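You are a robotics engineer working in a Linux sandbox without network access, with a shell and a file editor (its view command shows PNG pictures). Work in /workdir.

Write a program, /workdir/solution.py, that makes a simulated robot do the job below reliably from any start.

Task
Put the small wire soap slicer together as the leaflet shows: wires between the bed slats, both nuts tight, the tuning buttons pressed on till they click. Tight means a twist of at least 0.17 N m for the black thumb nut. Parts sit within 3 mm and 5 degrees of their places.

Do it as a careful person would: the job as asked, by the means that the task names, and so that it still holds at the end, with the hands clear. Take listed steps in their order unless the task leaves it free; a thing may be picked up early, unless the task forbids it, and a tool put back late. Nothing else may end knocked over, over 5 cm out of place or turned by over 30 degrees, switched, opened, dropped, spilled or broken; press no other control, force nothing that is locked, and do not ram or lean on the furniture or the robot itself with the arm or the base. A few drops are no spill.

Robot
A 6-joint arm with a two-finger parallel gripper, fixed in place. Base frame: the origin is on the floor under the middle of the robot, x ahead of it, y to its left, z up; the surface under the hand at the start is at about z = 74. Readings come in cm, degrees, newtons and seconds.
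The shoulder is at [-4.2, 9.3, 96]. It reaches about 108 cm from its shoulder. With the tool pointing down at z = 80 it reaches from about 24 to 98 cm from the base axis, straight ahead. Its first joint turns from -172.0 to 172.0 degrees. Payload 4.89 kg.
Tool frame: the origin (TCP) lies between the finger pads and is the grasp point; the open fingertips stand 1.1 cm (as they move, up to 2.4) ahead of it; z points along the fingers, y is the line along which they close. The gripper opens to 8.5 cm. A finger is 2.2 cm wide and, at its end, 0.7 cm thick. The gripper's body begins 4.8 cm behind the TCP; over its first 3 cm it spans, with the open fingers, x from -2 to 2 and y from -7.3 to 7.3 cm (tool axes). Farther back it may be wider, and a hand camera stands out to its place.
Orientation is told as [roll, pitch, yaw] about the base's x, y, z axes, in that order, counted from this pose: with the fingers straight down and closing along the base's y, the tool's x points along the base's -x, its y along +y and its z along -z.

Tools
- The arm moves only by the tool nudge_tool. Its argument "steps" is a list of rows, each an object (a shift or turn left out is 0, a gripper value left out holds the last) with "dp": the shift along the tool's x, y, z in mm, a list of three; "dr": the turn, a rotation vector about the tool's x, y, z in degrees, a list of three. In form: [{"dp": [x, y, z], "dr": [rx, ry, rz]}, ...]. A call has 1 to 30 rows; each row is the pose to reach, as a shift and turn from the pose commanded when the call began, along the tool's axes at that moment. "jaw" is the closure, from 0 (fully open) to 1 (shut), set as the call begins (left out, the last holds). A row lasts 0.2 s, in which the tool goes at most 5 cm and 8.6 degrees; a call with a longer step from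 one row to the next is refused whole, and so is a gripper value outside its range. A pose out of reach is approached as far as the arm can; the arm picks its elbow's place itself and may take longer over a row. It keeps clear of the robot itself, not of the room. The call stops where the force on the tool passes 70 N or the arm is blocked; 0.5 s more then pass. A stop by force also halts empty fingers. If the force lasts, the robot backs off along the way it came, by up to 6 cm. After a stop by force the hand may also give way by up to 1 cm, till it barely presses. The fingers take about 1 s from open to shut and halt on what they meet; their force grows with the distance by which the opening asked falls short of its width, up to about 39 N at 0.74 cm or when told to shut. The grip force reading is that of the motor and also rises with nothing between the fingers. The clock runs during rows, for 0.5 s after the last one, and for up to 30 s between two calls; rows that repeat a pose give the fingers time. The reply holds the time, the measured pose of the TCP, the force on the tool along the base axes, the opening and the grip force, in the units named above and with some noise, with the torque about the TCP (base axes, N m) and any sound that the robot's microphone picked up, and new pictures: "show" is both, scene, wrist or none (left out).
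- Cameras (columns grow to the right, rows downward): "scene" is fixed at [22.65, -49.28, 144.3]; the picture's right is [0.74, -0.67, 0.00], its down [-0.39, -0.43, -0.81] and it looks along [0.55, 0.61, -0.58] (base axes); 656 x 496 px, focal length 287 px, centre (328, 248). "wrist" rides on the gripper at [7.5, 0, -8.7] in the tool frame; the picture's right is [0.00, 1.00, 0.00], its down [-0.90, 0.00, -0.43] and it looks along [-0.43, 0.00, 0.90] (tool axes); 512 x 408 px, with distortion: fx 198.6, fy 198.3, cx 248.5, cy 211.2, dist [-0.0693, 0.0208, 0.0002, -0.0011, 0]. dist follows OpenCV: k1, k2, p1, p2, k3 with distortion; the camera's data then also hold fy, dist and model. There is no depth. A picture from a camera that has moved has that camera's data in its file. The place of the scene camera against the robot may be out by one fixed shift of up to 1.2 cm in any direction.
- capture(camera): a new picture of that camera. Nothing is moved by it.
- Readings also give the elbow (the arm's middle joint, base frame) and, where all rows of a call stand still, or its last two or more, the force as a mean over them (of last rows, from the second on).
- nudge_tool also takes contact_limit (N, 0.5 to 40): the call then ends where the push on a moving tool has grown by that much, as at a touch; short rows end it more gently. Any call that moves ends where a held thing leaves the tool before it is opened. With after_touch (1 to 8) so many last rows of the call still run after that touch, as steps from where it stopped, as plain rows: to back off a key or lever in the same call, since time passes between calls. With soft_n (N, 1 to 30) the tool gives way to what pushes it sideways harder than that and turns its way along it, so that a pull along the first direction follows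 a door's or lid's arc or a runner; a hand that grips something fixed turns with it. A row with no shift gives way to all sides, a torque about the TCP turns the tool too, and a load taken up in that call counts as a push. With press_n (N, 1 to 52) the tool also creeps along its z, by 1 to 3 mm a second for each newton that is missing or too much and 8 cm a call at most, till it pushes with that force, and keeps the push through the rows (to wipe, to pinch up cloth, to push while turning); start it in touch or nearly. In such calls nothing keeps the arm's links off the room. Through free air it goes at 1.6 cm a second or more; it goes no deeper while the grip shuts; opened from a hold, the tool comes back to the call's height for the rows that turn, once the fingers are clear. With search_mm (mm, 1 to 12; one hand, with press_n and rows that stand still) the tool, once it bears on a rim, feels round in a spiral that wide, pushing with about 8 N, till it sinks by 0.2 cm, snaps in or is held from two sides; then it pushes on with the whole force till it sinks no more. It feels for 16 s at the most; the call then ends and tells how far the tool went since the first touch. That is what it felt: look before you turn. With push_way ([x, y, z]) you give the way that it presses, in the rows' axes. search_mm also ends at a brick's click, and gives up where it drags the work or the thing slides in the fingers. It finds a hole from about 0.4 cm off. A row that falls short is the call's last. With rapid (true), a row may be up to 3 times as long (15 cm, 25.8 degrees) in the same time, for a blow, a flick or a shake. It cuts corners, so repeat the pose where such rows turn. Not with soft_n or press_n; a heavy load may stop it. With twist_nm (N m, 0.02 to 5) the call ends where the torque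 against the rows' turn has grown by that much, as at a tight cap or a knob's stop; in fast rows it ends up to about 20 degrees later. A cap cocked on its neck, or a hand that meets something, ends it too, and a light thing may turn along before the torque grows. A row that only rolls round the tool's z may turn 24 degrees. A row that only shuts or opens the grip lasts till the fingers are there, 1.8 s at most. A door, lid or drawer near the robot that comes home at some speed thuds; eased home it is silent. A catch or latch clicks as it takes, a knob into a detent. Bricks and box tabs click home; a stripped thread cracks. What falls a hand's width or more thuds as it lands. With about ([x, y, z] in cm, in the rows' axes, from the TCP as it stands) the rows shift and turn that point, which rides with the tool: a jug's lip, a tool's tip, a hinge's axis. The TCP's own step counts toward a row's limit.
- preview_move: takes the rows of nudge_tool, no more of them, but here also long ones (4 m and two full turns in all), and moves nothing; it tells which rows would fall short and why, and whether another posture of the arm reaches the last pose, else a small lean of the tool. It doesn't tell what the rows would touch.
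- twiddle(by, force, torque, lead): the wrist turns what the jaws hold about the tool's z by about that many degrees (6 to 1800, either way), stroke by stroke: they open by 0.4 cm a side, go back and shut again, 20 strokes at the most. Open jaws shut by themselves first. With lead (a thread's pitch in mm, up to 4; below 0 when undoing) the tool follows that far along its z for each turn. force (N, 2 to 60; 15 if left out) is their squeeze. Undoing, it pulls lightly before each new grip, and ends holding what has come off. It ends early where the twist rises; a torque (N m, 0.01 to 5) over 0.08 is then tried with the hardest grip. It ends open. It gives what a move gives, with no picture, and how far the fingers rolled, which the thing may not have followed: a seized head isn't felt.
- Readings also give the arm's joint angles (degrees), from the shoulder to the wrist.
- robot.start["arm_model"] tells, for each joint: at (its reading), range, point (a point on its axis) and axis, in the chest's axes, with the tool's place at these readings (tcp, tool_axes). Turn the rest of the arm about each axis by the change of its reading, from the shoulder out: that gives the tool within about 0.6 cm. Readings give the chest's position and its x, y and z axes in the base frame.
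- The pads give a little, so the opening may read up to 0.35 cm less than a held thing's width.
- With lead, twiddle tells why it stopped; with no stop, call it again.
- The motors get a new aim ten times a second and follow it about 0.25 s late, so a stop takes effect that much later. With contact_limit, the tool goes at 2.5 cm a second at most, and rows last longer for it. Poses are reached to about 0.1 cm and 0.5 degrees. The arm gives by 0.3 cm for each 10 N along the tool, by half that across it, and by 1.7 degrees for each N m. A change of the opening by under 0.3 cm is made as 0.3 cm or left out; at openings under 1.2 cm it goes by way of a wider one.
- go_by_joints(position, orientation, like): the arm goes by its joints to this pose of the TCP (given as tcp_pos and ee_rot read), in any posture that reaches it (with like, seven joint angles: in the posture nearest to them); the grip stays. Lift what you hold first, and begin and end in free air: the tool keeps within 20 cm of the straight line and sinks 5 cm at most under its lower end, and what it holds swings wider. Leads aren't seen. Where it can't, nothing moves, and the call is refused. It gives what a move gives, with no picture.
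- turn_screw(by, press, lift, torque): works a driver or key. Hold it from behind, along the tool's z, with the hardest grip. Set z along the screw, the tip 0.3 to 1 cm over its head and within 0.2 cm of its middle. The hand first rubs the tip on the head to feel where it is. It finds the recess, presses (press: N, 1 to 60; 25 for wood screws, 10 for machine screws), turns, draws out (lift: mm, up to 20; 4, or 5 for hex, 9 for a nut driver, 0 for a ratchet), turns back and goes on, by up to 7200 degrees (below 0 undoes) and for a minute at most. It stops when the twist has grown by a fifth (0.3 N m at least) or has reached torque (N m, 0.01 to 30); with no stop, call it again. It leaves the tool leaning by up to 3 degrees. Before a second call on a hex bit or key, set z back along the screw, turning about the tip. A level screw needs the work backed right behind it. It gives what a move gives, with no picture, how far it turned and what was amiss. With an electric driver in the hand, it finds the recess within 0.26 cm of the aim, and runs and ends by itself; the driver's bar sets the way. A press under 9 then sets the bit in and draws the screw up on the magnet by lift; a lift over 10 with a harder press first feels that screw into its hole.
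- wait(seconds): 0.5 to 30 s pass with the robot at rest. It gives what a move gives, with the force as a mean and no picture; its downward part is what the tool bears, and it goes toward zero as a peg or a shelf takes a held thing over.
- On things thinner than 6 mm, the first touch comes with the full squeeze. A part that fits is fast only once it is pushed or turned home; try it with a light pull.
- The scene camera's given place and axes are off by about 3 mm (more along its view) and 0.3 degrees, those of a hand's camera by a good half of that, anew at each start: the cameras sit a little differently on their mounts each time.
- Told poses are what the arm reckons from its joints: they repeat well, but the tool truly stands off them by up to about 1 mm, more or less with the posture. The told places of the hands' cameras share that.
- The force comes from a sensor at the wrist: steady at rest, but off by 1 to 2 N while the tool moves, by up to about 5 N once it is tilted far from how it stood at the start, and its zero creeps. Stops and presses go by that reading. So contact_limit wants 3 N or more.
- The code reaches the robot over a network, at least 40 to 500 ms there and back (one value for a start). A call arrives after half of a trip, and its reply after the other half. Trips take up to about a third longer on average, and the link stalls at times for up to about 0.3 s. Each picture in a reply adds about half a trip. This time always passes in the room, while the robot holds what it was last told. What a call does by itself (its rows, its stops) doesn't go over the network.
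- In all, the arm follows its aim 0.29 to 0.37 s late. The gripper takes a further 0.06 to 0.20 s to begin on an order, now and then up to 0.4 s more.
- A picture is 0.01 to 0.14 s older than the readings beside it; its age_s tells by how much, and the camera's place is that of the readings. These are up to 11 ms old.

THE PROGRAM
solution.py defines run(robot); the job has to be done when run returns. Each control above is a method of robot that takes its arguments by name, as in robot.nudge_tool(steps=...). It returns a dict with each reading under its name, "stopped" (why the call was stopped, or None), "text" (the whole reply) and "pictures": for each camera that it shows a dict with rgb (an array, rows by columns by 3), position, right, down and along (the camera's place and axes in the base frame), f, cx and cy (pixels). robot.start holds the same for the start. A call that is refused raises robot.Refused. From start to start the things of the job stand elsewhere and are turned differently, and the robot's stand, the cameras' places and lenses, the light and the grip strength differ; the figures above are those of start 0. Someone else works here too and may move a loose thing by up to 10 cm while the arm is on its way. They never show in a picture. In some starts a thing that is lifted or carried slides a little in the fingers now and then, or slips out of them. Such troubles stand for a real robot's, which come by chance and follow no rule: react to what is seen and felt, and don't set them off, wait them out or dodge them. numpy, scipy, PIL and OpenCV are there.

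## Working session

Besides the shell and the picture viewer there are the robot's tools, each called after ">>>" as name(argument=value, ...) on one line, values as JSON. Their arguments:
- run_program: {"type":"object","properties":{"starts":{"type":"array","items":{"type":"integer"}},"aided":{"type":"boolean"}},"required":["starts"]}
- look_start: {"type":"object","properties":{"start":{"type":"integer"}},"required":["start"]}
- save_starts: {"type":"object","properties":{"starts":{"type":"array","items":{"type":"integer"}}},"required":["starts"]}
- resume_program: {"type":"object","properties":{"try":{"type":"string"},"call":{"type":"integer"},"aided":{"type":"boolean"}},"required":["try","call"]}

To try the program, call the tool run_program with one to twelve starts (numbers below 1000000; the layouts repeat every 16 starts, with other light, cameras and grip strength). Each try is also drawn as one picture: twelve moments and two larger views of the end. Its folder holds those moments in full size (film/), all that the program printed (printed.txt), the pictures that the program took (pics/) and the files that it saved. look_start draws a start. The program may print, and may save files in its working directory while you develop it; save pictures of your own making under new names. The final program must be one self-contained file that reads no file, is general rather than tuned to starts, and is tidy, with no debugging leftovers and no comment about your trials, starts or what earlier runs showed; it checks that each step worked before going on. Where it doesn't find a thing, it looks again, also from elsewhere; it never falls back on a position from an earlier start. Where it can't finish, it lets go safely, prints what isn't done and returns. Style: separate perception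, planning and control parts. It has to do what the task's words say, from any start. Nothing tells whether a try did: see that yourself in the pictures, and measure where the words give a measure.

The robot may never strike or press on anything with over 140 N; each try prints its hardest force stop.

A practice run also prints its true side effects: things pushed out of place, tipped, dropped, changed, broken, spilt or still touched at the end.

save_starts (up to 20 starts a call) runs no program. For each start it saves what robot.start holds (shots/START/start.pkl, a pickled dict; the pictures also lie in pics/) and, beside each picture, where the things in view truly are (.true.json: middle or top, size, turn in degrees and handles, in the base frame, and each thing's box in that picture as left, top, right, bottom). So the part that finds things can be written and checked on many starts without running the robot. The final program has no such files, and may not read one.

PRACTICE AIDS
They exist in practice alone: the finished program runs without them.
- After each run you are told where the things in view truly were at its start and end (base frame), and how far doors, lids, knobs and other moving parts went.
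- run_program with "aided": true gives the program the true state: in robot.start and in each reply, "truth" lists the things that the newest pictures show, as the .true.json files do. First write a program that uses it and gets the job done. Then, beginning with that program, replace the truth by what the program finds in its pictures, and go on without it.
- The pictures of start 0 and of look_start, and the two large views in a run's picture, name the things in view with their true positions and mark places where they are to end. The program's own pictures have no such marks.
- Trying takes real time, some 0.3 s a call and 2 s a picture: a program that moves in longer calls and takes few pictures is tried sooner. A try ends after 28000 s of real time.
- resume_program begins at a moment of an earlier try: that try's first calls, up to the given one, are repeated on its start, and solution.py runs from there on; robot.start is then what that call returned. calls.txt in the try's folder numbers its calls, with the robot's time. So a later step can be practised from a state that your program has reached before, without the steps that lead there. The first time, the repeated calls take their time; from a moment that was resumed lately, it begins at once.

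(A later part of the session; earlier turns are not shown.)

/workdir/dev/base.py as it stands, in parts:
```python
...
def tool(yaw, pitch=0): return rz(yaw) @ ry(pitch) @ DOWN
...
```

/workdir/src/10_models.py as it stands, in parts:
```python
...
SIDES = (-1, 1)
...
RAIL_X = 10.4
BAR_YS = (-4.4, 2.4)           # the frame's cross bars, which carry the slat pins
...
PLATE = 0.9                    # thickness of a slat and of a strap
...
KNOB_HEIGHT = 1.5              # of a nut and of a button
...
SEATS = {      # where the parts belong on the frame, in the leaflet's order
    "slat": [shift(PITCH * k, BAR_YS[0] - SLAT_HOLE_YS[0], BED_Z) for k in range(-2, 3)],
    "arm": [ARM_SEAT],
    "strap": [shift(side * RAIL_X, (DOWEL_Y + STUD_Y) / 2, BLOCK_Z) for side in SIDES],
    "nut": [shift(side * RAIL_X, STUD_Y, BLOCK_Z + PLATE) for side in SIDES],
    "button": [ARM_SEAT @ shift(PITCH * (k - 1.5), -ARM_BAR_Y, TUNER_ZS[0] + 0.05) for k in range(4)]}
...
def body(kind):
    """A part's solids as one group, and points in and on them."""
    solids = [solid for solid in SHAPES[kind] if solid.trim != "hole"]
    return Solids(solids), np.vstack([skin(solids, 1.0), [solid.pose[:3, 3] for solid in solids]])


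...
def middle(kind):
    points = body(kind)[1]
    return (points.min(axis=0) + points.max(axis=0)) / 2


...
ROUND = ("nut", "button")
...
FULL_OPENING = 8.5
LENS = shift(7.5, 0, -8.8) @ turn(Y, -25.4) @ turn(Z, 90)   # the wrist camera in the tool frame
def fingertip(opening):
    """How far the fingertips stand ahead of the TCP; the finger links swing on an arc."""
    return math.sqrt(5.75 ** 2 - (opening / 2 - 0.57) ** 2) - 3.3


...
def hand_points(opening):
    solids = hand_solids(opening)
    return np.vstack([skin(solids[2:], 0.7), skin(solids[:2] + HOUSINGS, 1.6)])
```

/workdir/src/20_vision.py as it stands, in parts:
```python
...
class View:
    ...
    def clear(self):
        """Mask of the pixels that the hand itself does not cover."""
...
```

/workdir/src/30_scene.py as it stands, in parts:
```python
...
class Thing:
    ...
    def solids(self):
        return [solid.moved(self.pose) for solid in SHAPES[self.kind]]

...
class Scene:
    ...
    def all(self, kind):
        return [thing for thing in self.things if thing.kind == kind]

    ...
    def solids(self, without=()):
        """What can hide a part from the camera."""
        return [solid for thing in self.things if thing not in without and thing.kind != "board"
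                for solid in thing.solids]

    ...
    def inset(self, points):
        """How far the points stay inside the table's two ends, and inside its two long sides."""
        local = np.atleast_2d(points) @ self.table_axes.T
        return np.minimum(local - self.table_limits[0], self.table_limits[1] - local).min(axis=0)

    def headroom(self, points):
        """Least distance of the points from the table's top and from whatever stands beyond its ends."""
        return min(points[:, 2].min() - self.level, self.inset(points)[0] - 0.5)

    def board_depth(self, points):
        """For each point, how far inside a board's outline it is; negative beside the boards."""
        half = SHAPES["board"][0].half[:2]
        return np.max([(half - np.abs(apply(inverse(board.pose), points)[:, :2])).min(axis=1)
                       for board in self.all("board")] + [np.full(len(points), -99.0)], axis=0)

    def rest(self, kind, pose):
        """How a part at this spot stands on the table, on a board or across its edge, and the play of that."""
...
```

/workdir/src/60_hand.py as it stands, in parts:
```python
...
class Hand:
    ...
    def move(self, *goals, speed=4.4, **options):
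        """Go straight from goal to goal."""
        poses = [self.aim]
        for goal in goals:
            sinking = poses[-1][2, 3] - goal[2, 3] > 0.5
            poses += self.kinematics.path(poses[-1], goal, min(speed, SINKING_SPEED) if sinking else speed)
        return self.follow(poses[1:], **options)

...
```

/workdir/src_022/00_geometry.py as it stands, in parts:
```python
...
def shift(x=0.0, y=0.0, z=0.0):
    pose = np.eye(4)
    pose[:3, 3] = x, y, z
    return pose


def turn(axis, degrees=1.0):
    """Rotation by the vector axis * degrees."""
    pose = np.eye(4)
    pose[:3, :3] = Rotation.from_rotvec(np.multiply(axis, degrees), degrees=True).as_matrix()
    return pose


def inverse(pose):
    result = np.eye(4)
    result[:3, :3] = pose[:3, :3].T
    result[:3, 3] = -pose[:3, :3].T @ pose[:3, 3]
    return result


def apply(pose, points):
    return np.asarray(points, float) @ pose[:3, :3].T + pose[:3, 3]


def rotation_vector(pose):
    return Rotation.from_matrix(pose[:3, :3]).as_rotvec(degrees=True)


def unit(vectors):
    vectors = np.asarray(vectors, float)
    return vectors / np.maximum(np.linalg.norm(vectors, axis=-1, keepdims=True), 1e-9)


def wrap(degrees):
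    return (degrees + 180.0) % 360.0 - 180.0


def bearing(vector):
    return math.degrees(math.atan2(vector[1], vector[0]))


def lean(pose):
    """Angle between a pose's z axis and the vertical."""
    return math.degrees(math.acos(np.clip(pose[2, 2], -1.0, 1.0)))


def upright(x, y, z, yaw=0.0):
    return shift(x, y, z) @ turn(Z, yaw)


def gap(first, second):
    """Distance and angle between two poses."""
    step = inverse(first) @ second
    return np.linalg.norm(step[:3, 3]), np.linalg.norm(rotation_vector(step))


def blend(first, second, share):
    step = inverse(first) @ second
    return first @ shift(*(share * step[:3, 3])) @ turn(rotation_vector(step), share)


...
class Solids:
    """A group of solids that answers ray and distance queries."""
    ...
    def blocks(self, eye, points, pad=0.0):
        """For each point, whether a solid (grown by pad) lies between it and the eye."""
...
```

```bash
cd /workdir && cat > src/40_kinematics.py <<'E'
# ======================================================================================
# Planning: what the arm can reach, and paths between poses
# ======================================================================================

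POINTING_DOWN = turn(Y, 180)
JOINT_RADIUS = 6.5


def hand_pose(position, yaw):
    """The hand pointing down with its camera facing the heading yaw."""
    return upright(*position, yaw) @ POINTING_DOWN


def raised(pose, height):
    return shift(z=height) @ pose


def backed(pose, distance):
    """The hand drawn back along its fingers."""
    return pose @ shift(z=-distance)


class Kinematics:
    """Closed-form postures of the six-joint arm, elbow up and wrist above the tool."""
    ROLL_LIMIT = 165.0

    def __init__(self, start):
        model = start["arm_model"]
        points, axes = np.array(model["point"], float), np.array(model["axis"], float)
        chest, across = np.array(start["chest position"], float), axes[1]

        def span(first, second):
            return np.linalg.norm(np.cross(second - first, across))

        self.base = chest + points[0] * (1, 1, 0) + points[1] * Z
        self.upper, self.fore = span(points[1], points[3]), span(points[3], points[4])
        wrist = points[5] + axes[5] * ((points[6] - points[5]) @ axes[5])
        self.offset = (wrist - points[0]) @ across
        self.link = span(points[4], wrist)
        self.hand = np.linalg.norm(np.array(model["tcp"]) - wrist)

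    def _wrist(self, tool):
        """The wrist's place as seen from the base, the first joint's angle, and the wrist's two other axes."""
        wrist = tool[:3, 3] - self.hand * tool[:3, 2] - self.base
        radius = max(math.hypot(wrist[0], wrist[1]), self.offset + 1.0)
        pan = bearing(wrist) - math.degrees(math.asin(self.offset / radius))
        across = turn(Z, pan)[:3, 1]
        return wrist, pan, across, unit(np.cross(tool[:3, 2], across))

    def posture(self, tool):
        """The first joint's angle, the last joint's angle, and the reach (cm) to spare."""
        wrist, pan, across, outward = self._wrist(tool)
        stretch = np.linalg.norm(np.cross(wrist - self.link * outward, across))
        roll = math.degrees(math.atan2(outward @ tool[:3, 1], -outward @ tool[:3, 0]))
        return pan, roll, min(self.upper + self.fore - 0.25 - stretch, stretch - 22.0)

    def joints(self, tool):
        """The middles of the wrist's three housings, from the hand back to the forearm."""
        wrist, _, across, outward = self._wrist(tool)
        return self.base + np.cumsum([wrist, -self.link * outward, -self.offset * across], axis=0)

    def spare(self, tool):
        """Reach to spare (cm); negative where the pose is out of reach or the last joint at its end."""
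        _, roll, reach = self.posture(tool)
        return reach if abs(roll) <= self.ROLL_LIMIT else -abs(roll) / 10

    def between(self, first, second, share):
        """A pose on the way from first to second, along which the last joint never wraps round."""
        tilts, yaws = [], []
        for pose in (first, second):
            axis = np.cross(-Z, pose[:3, 2])
            tilts.append(unit(axis) * math.degrees(math.atan2(np.linalg.norm(axis), -pose[2, 2])))
            yaw = bearing((turn(-tilts[-1]) @ pose)[:3, 0] * -1)
            pan, roll, _ = self.posture(pose)
            yaws.append(pan - roll + wrap(yaw - pan + roll))
        position, tilt, yaw = ((1 - share) * a + share * b for a, b in ((first[:3, 3], second[:3, 3]), tilts, yaws))
        return shift(*position) @ turn(tilt) @ turn(Z, yaw) @ POINTING_DOWN

    def path(self, first, second, speed=4.4, spin=7.5):
        """Poses for one row each (speed in cm, spin in degrees a row), easing in and out."""
        samples = [self.between(first, second, share) for share in np.linspace(0, 1, 9)]
        angle = sum(gap(a, b)[1] for a, b in zip(samples, samples[1:]))
        rows = max(gap(first, second)[0] / speed, angle / spin)
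        weights = np.ones(max(1, math.ceil(rows + (1 if rows > 0.3 else 0))))
        weights[[0, -1]] = 0.5
        return [self.between(first, second, share) for share in np.cumsum(weights) / weights.sum()]


E
cat > src/45_grips.py <<'E'
# ======================================================================================
# Planning: how parts are gripped
# ======================================================================================

@dataclass
class Grip:
    pose: np.ndarray           # of the hand
    width: float               # of the part between the pads
    opening: float             # of the fingers on the way in and out


@dataclass
class Handling:
    """How one kind of part is gripped when it stands upright, and brought to its seat."""
    holds: list                # poses of the hand in the part's frame
    spins: range               # turns about its z that leave the part as it was
    width: float
    opening: float
    hover: float               # height over the seat from which the part goes straight down
    tolerance: float           # how much too high it may bear and still count as entered
    pivot: float = 2.3         # the point on the tool's z about which a grip may lean


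ANY_WAY = range(0, 360, 15)
HANDLING = {
    "slat": Handling([hand_pose((0, -5.2, 3.95), yaw) for yaw in (0, 180)], range(1), 0.68, 2.4, 2.0, 0.3),
    "arm": Handling([hand_pose((0, 0, 12.4), yaw) for yaw in (0, 180)], range(1), 1.58, 4.0, 3.4, 0.4, pivot=0.75),
    "strap": Handling([hand_pose((0, 2.3, 2.6), yaw) for yaw in (90, 270)], range(0, 360, 180), 1.58, 2.6, 2.4, 0.3),
    "nut": Handling([hand_pose((0, 0, 2.7), 0)], ANY_WAY, 2.44, 3.3, 2.0, 1.2),
    "button": Handling([hand_pose((0, 0, 2.75), 0)], ANY_WAY, 1.78, 2.7, 2.1, 0.45)}
FRAME_HOLDS = ([hand_pose((0, y, 3.0), yaw) for y in BAR_YS for yaw in (0, 180)]
               + [hand_pose((side * RAIL_X, -1.0, 3.0), yaw) for side in SIDES for yaw in (90, 270)])
FRAME_WIDTH, FRAME_OPENING = 2.2, 3.8

DIAMETERS = [turn(Z, angle)[:3, 0] for angle in range(0, 180, 15)]
PINCHES = {    # where a part can be taken however it lies: a point, the line of closing, the width
    "slat": [((0, -5.2, z), Y, 0.68) for z in (2.1, 2.9)]
    + [((0, y, PLATE / 2), axis, width) for y in (-2, 1) for axis, width in ((X, 2.6), (Z, PLATE))],
    "arm": [((x, 0, 11.6), Y, 1.58) for x in (0, -3, 3)],
    "strap": [((0, y, PLATE / 2), axis, width) for y in (0, -2, 2) for axis, width in ((X, 1.58), (Z, PLATE))]
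    + [((0, 0, PLATE / 2), Y, 6.98)],
    "nut": [((0, 0, 1.0), axis, 2.44) for axis in DIAMETERS] + [((0, 0, 0.75), Z, KNOB_HEIGHT)],
    "button": [((0, 0, 0.75), axis, 1.78) for axis in DIAMETERS] + [((0, 0, 0.75), Z, KNOB_HEIGHT)]}
STEEPEST = 40                  # how far the hand may tip, close over a top


def squared(in_hand, hold, pivot):
    """A part's pose in the hand once the pads have centred it and turned it square to themselves."""
    slip = shift(z=-pivot) @ in_hand @ hold @ shift(z=pivot)
    kept = shift(slip[0, 3], 0, slip[2, 3]) @ turn(Y, rotation_vector(slip)[1])
    return shift(z=pivot) @ kept @ shift(z=-pivot) @ inverse(hold)


def lowest_finger(pose, opening):
    """The height of the fingers' lowest corner."""
    corners = [(x, side * (opening / 2 + 0.7), fingertip(opening)) for x in (-1.1, 1.1) for side in SIDES]
    return apply(pose, corners)[:, 2].min()


def pinches(thing):
    """Grips on a part as it lies, each with a cost for how little of the pads it uses."""
    pose, ground = thing.pose, thing.points[:, 2].min()
    if thing.kind in ROUND:
        pose = pose @ turn(Z, math.degrees(math.atan2(-pose[2, 0], pose[2, 1])))
    for point, axis, width in PINCHES[thing.kind]:
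        closing = pose[:3, :3] @ axis
        slope = math.degrees(math.asin(np.clip(closing[2], -1, 1)))
        if abs(slope) > STEEPEST:
            continue
        square = upright(*apply(pose, point), bearing(closing) - 90) @ turn(X, slope)
        for pitch, depth, offset in itertools.product(range(-STEEPEST, STEEPEST + 1, 10), (0.7, 0.4, 0.1),
                                                      (0, -0.5, 0.5)):
            hand = square @ turn(Y, pitch) @ POINTING_DOWN @ shift(offset, 0, depth - fingertip(width))
            if lowest_finger(hand, width + 0.9) > ground + 0.04 and lean(hand) >= 179 - STEEPEST:
                yield 0.2 * abs(pitch) + 0.5 * abs(slope) - 25 * depth + 8 * abs(offset), Grip(hand, width, width + 0.9)


def righting(kind, in_hand, opening):
    """How to tip the hand so that a held part comes to lie nearer to upright.

    Returns a cost, and the hand's pose that sets the part down at the origin.
    """
    top = (POINTING_DOWN @ in_hand)[:3, 2]
    if kind == "strap" and top[2] < 0:
        top = -top
    angle = math.degrees(math.acos(np.clip(top[2], -1, 1)))
    axis = unit(np.cross(top, Z) + 1e-6 * Y)
    options = []
    for tip in {min(angle, step) for step in range(0, STEEPEST + 1, 10)}:
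        pose = turn(axis, tip) @ POINTING_DOWN
        underside = apply(pose @ in_hand, body(kind)[1])[:, 2].min()
        lowest = min(underside, lowest_finger(pose, opening) - 0.05)
        left = angle - tip
        more_grips = (left > (22 if kind != "strap" else 52)) + (left > 115)
        cost = 100 * more_grips + min(left, abs(left - 90), 180 - left) + 40 * (underside - lowest) + 0.2 * tip
        options.append((cost, shift(*-apply(pose @ in_hand, middle(kind))[:2], -lowest) @ pose))
    return min(options, key=lambda option: option[0])


E
cat > src/50_planner.py <<'E'
# ======================================================================================
# Planning: grips, viewpoints and free ways in the scene
# ======================================================================================

REACH_MARGIN, EASY_REACH = 0.3, 1.0
WALL_MARGIN = 1.5


class Mishap(Exception):
    """A step did not work out, or there is no way to do it."""


@dataclass
class Transfer:
    """The way to take a part to its seat."""
    spin: float                # the part's turn about its z in which the hold applies
    hold: np.ndarray
    seat: np.ndarray           # turned as the part will sit


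class Planner:
    """Answers where the hand can go."""

    def __init__(self, kinematics, scene):
        self.kinematics, self.scene = kinematics, scene
        self.caution = 0.0     # a further berth, after the arm has met something unforeseen

    # ---- reach and room ----

    def outward(self, pose):
        return unit((pose[:3, 3] - self.kinematics.base) * (1, 1, 0))

    def reach(self, pose):
        return self.kinematics.posture(pose)[2]

    def way_in(self, pose):
        """The level direction that brings the arm within reach and off the table's ends; zero if it is there."""
        scene, way = self.scene, np.zeros(3)
        if self.reach(pose) <= REACH_MARGIN:
            way -= self.outward(pose)
        if min(scene.inset(self.kinematics.joints(pose))[0] - JOINT_RADIUS - self.caution,
               scene.inset(apply(pose, hand_points(4.0)))[0]) < WALL_MARGIN:
            along = scene.table_axes[0]
            way += along * np.sign(scene.table_limits[:, 0].mean() - pose[:3, 3] @ along)
        return unit(way)

    def drawn_in(self, pose):
        """The pose, shifted till the arm can take it."""
        for _ in range(80):
            way = self.way_in(pose)
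            if not way.any():
                break
            pose = shift(*0.5 * way) @ pose
        return pose

    def leaned(self, pose, pivot):
        """The pose, leaned about a point on its z till the arm can take it."""
        centre = apply(pose, pivot * Z)
        for _ in range(24):
            way = self.way_in(pose)
            if not way.any():
                break
            pose = shift(*centre) @ turn(np.cross(Z, way)) @ shift(*-centre) @ pose
        return pose

    def clearance(self, pose, points, without=(), limit=1.5):
        """Least distance of the wrist, and of these points of the tool, from the room and the things in it."""
        scene, radius = self.scene, JOINT_RADIUS + self.caution
        points, joints = apply(pose, points), self.kinematics.joints(pose)
        return min(scene.clearance(points, without, limit), scene.headroom(points),
                   scene.clearance(joints, without, limit + radius) - radius, scene.headroom(joints) - radius)

    def room(self, pose, opening, without=(), limit=0.45):
        """Clearance of the hand at this pose, apart from what is right under the fingertips."""
        return self.clearance(raised(pose, 0.35), hand_points(round(opening, 1)), without, limit)

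    def awkwardness(self, pose, opening, without=()):
        if self.kinematics.spare(pose) < 0:
            return math.inf
        room = self.room(pose, opening, without)
        return math.inf if room < -0.15 else abs(self.kinematics.posture(pose)[1]) / 60 + 40 * (0.45 - room)

    # ---- grips ----

    def grip(self, thing, spin, hold):
        """The grip on an upright part."""
        handling = HANDLING[thing.kind]
        return Grip(self.leaned(thing.pose @ turn(Z, spin) @ hold, handling.pivot), handling.width, handling.opening)

    def transfer(self, thing, seat, any_spin=True):
        """The best way to take a part to its seat; None if there is none from where it lies."""
        handling, options = HANDLING[thing.kind], []
        if lean(thing.pose) > 30:
            return None
        for hold in handling.holds:
            picks, places = [], []
            for spin in handling.spins:
                pose = self.grip(thing, spin, hold).pose
                leaning = gap(pose, thing.pose @ turn(Z, spin) @ hold)[1]
                picks.append((leaning + self.awkwardness(pose, handling.opening, [thing]), spin))
            for spin in handling.spins if any_spin else (0,):
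                pose = self.scene.frame.pose @ seat @ turn(Z, spin) @ hold
                places.append((self.awkwardness(pose, handling.opening, [thing]), spin))
            pick, place = min(picks), min(places)
            options.append((pick[0] + place[0], Transfer(pick[1], hold, seat @ turn(Z, place[1]))))
        cost, transfer = min(options, key=lambda option: option[0])
        return transfer if cost < math.inf else None

    def rescue(self, thing):
        """The free grip from which a fallen or hemmed-in part is best stood up elsewhere."""
        options = [(cost + righting(thing.kind, inverse(grip.pose) @ thing.pose, grip.opening)[0], grip)
                   for cost, grip in pinches(thing)]
        least, best = math.inf, None
        for cost, grip in sorted(options, key=lambda option: option[0]):
            if cost > least:
                break
            if thing.distance(apply(grip.pose, hand_points(round(grip.opening, 1))), 0.2) < 0.1:
                continue
            for pose in (grip.pose, grip.pose @ turn(Z, 180)):
                total = cost
                for distance in (0.0, 1.5, 4.0):
                    if total < least:
                        total += 4 * self.awkwardness(backed(pose, distance), grip.opening, [thing])
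                if total < least:
                    least, best = total, Grip(pose, grip.width, grip.opening)
        if best is None:
            raise Mishap(f"there is no free grip on the {thing.kind}")
        return best

    def resting_place(self, thing, in_hand, opening):
        """The hand's pose that sets a held part down on a free, level spot, as upright as may be."""
        scene, own = self.scene, apply(in_hand, body(thing.kind)[1])
        hand, ground = righting(thing.kind, in_hand, opening)[1], [thing] + scene.all("board")
        points = np.vstack([hand_points(round(opening, 1)), own])
        ticks = np.arange(-45, 46, 3.0)
        spots = [upright(*(thing.position[:2] + step), 0) for step in itertools.product(ticks, ticks)]
        spots = sorted(spots, key=lambda spot: gap(spot, thing.pose)[0]) + scene.vacated[thing.kind]
        spots = [spot for spot in spots if scene.inset(spot[:3, 3]).min() > 9
                 and self.reach(hand_pose((*spot[:2, 3], scene.level + 16), 0)) > EASY_REACH]
        for room in (5.0, 1.0):
            for spot in spots:
                base = scene.rest(thing.kind, spot)[0]
                if scene.clearance(apply(base, [Z]), ground, room + 1) < room + 1:
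                    continue
                for yaw in range(0, 360, 45):
                    pose = upright(*base[:3, 3], bearing(base[:3, 0]) + yaw) @ hand
                    part = apply(pose, own)
                    depths = scene.board_depth(part)
                    if ((depths.min() > 0.2 * room or depths.max() < -0.5 * room) and scene.inset(part).min() > 3
                            and scene.clearance(part, ground, room) >= room
                            and self.kinematics.spare(raised(pose, 4.0)) > EASY_REACH and not self.way_in(pose).any()
                            and self.clearance(raised(pose, 1.5), points, [thing]) > 0.9):
                        return pose
        raise Mishap(f"there is no free spot for the {thing.kind}")

    def stroke(self, seat, without):
        """The headings (on the frame) between which the hand can turn a nut clockwise."""
        handling, step, longest = HANDLING["nut"], 6, 102
        poses = {yaw: self.scene.frame.pose @ seat @ turn(Z, yaw) @ handling.holds[0] for yaw in range(0, 360, step)}
        rolls = {yaw: self.kinematics.posture(pose)[1] for yaw, pose in poses.items()}
        rooms = {yaw: self.room(pose, handling.opening, without, 0.6) if abs(rolls[yaw]) < 155 else -1.0
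                 for yaw, pose in poses.items()}
        options = []
        for first, span in itertools.product(poses, range(36, longest + 1, step)):
            yaws = [yaw % 360 for yaw in range(first, first - span - 1, -step)]
            room = min(rooms[yaw] for yaw in yaws)
            if room > 0.45:
                options.append((span + 60 * room - max(abs(rolls[yaw]) for yaw in yaws) / 6, first, first - span))
        if not options:
            raise Mishap("there is no room to turn a nut")
        return max(options)[1:]

    # ---- ways ----

    def slack(self, way, points, without):
        """By how much the wrist and these points of the tool keep more than the needed distance on a way."""
        first, last = (self.clearance(pose, points, without) - 0.15 for pose in (way[0], way[-1]))
        ends, least = [(way[0], first), (way[-1], max(last, 0.3))], math.inf
        for start, goal in zip(way, way[1:]):
            for pose in self.kinematics.path(start, goal, 1.5, 8.0):
                needed = min(1.4, *(room + 0.2 * math.hypot(*(pose - end)[:2, 3]) for end, room in ends))
                least = min(least, self.clearance(pose, points, without) - needed)
                if least < -0.8:
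                    return least
        return least

    def route(self, start, goal, points, without=()):
        """The lowest way up, across and down on which the wrist and these points of the tool keep clear."""
        lowest, tried = max(start[2, 3], goal[2, 3], self.scene.level + 6 * self.caution), []
        for height in np.arange(lowest, max(lowest, self.scene.level + 36) + 1, 2.0):
            corners = [raised(pose, height - pose[2, 3]) for pose in (start, goal)]
            choices = [[self.drawn_in(pose), self.leaned(pose, 0)] if self.way_in(pose).any() else [pose]
                       for pose in corners]
            for vias in itertools.product(*choices):
                if min(self.kinematics.spare(pose) for pose in vias) >= 0:
                    tried.append((self.slack([start, *vias, goal], points, without), [*vias, goal]))
                    if tried[-1][0] >= 0:
                        return tried[-1][1]
        slack, way = max(tried, key=lambda option: option[0], default=(-math.inf, None))
        if slack < -0.5:
            raise Mishap("there is no free way")
        return way

    # ---- viewpoints ----

    def lookout(self, point, height, swing=0.0):
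        """A pose from which the wrist camera sees a point, with the hand swung about the vertical."""
        pose = hand_pose((*point[:2], self.scene.level + height), 0)
        pose = self.drawn_in(pose @ turn(Z, -self.kinematics.posture(pose)[1] - swing))
        while pose[2, 3] < self.scene.level + 36 and self.clearance(pose, hand_points(FULL_OPENING)) < 1.45:
            pose = self.drawn_in(raised(pose, 2.0))
        return pose

    def viewpoints(self, thing):
        """Three poses that show a part closely, from different sides."""
        hiding, points = Solids(self.scene.solids([thing])), thing.points
        points, merits = points[::len(points) // 50 + 1], {}
        poses = {swing: self.lookout(thing.centre, points[:, 2].max() + 4.0 - self.scene.level, swing)
                 for swing in range(-150, 151, 30)}
        for swing, pose in poses.items():
            eye = (pose @ LENS)[:3, 3]
            merits[swing] = (1.05 - hiding.blocks(eye, points + 0.2 * Z).mean()) / np.linalg.norm(eye - thing.centre)
        spread = [swings for swings in itertools.combinations(poses, 3)
                  if min(abs(wrap(a - b)) for a, b in itertools.combinations(swings, 2)) >= 90]
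        swings = max(spread, key=lambda swings: sum(merits[swing] - 1e-6 * abs(swing) for swing in swings))
        return [poses[swing] for swing in swings]

    # ---- the frame's place ----

    def least_reach(self, frame_pose):
        """The reach to spare at the worst of the seats, with the frame at this pose."""
        return min(self.reach(raised(frame_pose @ seat @ HANDLING[kind].holds[0], HANDLING[kind].hover))
                   for kind, seats in SEATS.items() for seat in seats if kind != "strap")

    def nearer_frame_pose(self):
        """The least move of the frame that brings all its seats within easy reach."""
        scene, frame = self.scene, self.scene.frame
        inward, moving = -self.outward(frame.pose), [frame, *scene.mounted]

        def effort(move):
            distance = math.hypot(*move[:2])
            return max(distance / 4.5, 1) + distance / 9 + abs(move[2]) / 60

        moves = itertools.product(np.arange(0, 12.1, 0.75), np.arange(-4, 4.1, 1.0), range(-25, 26, 5))
        for depth, side, angle in sorted(moves, key=effort):
            pose = shift(*depth * inward + side * np.cross(Z, inward)) @ frame.pose @ turn(Z, angle)
            if self.least_reach(pose) > EASY_REACH + 0.4:
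                *way, end = (Thing("frame", blend(frame.pose, pose, share)).points for share in (0.25, 0.5, 0.75, 1))
                if (scene.inset(end).min() > 1.0 and scene.clearance(end, moving, 1.0) > 0.9
                        and all(scene.clearance(points, moving, 1.0) > 0.3 for points in way)):
                    return pose
        raise Mishap("there is no room to draw the frame nearer")

    def frame_hold(self, target):
        """The hold by which the frame is best slid to a pose."""
        def cost(hold):
            off_centre = math.hypot(*hold[:2, 3])
            return off_centre ** 2 + sum(self.awkwardness(pose @ hold, FRAME_OPENING, without)
                                         for pose, without in ((self.scene.frame.pose, ()), (target, self.scene.things)))

        hold = min(FRAME_HOLDS, key=cost)
        if cost(hold) == math.inf:
            raise Mishap("there is no free grip on the frame")
        return hold


E
```

```text
(no output)
```

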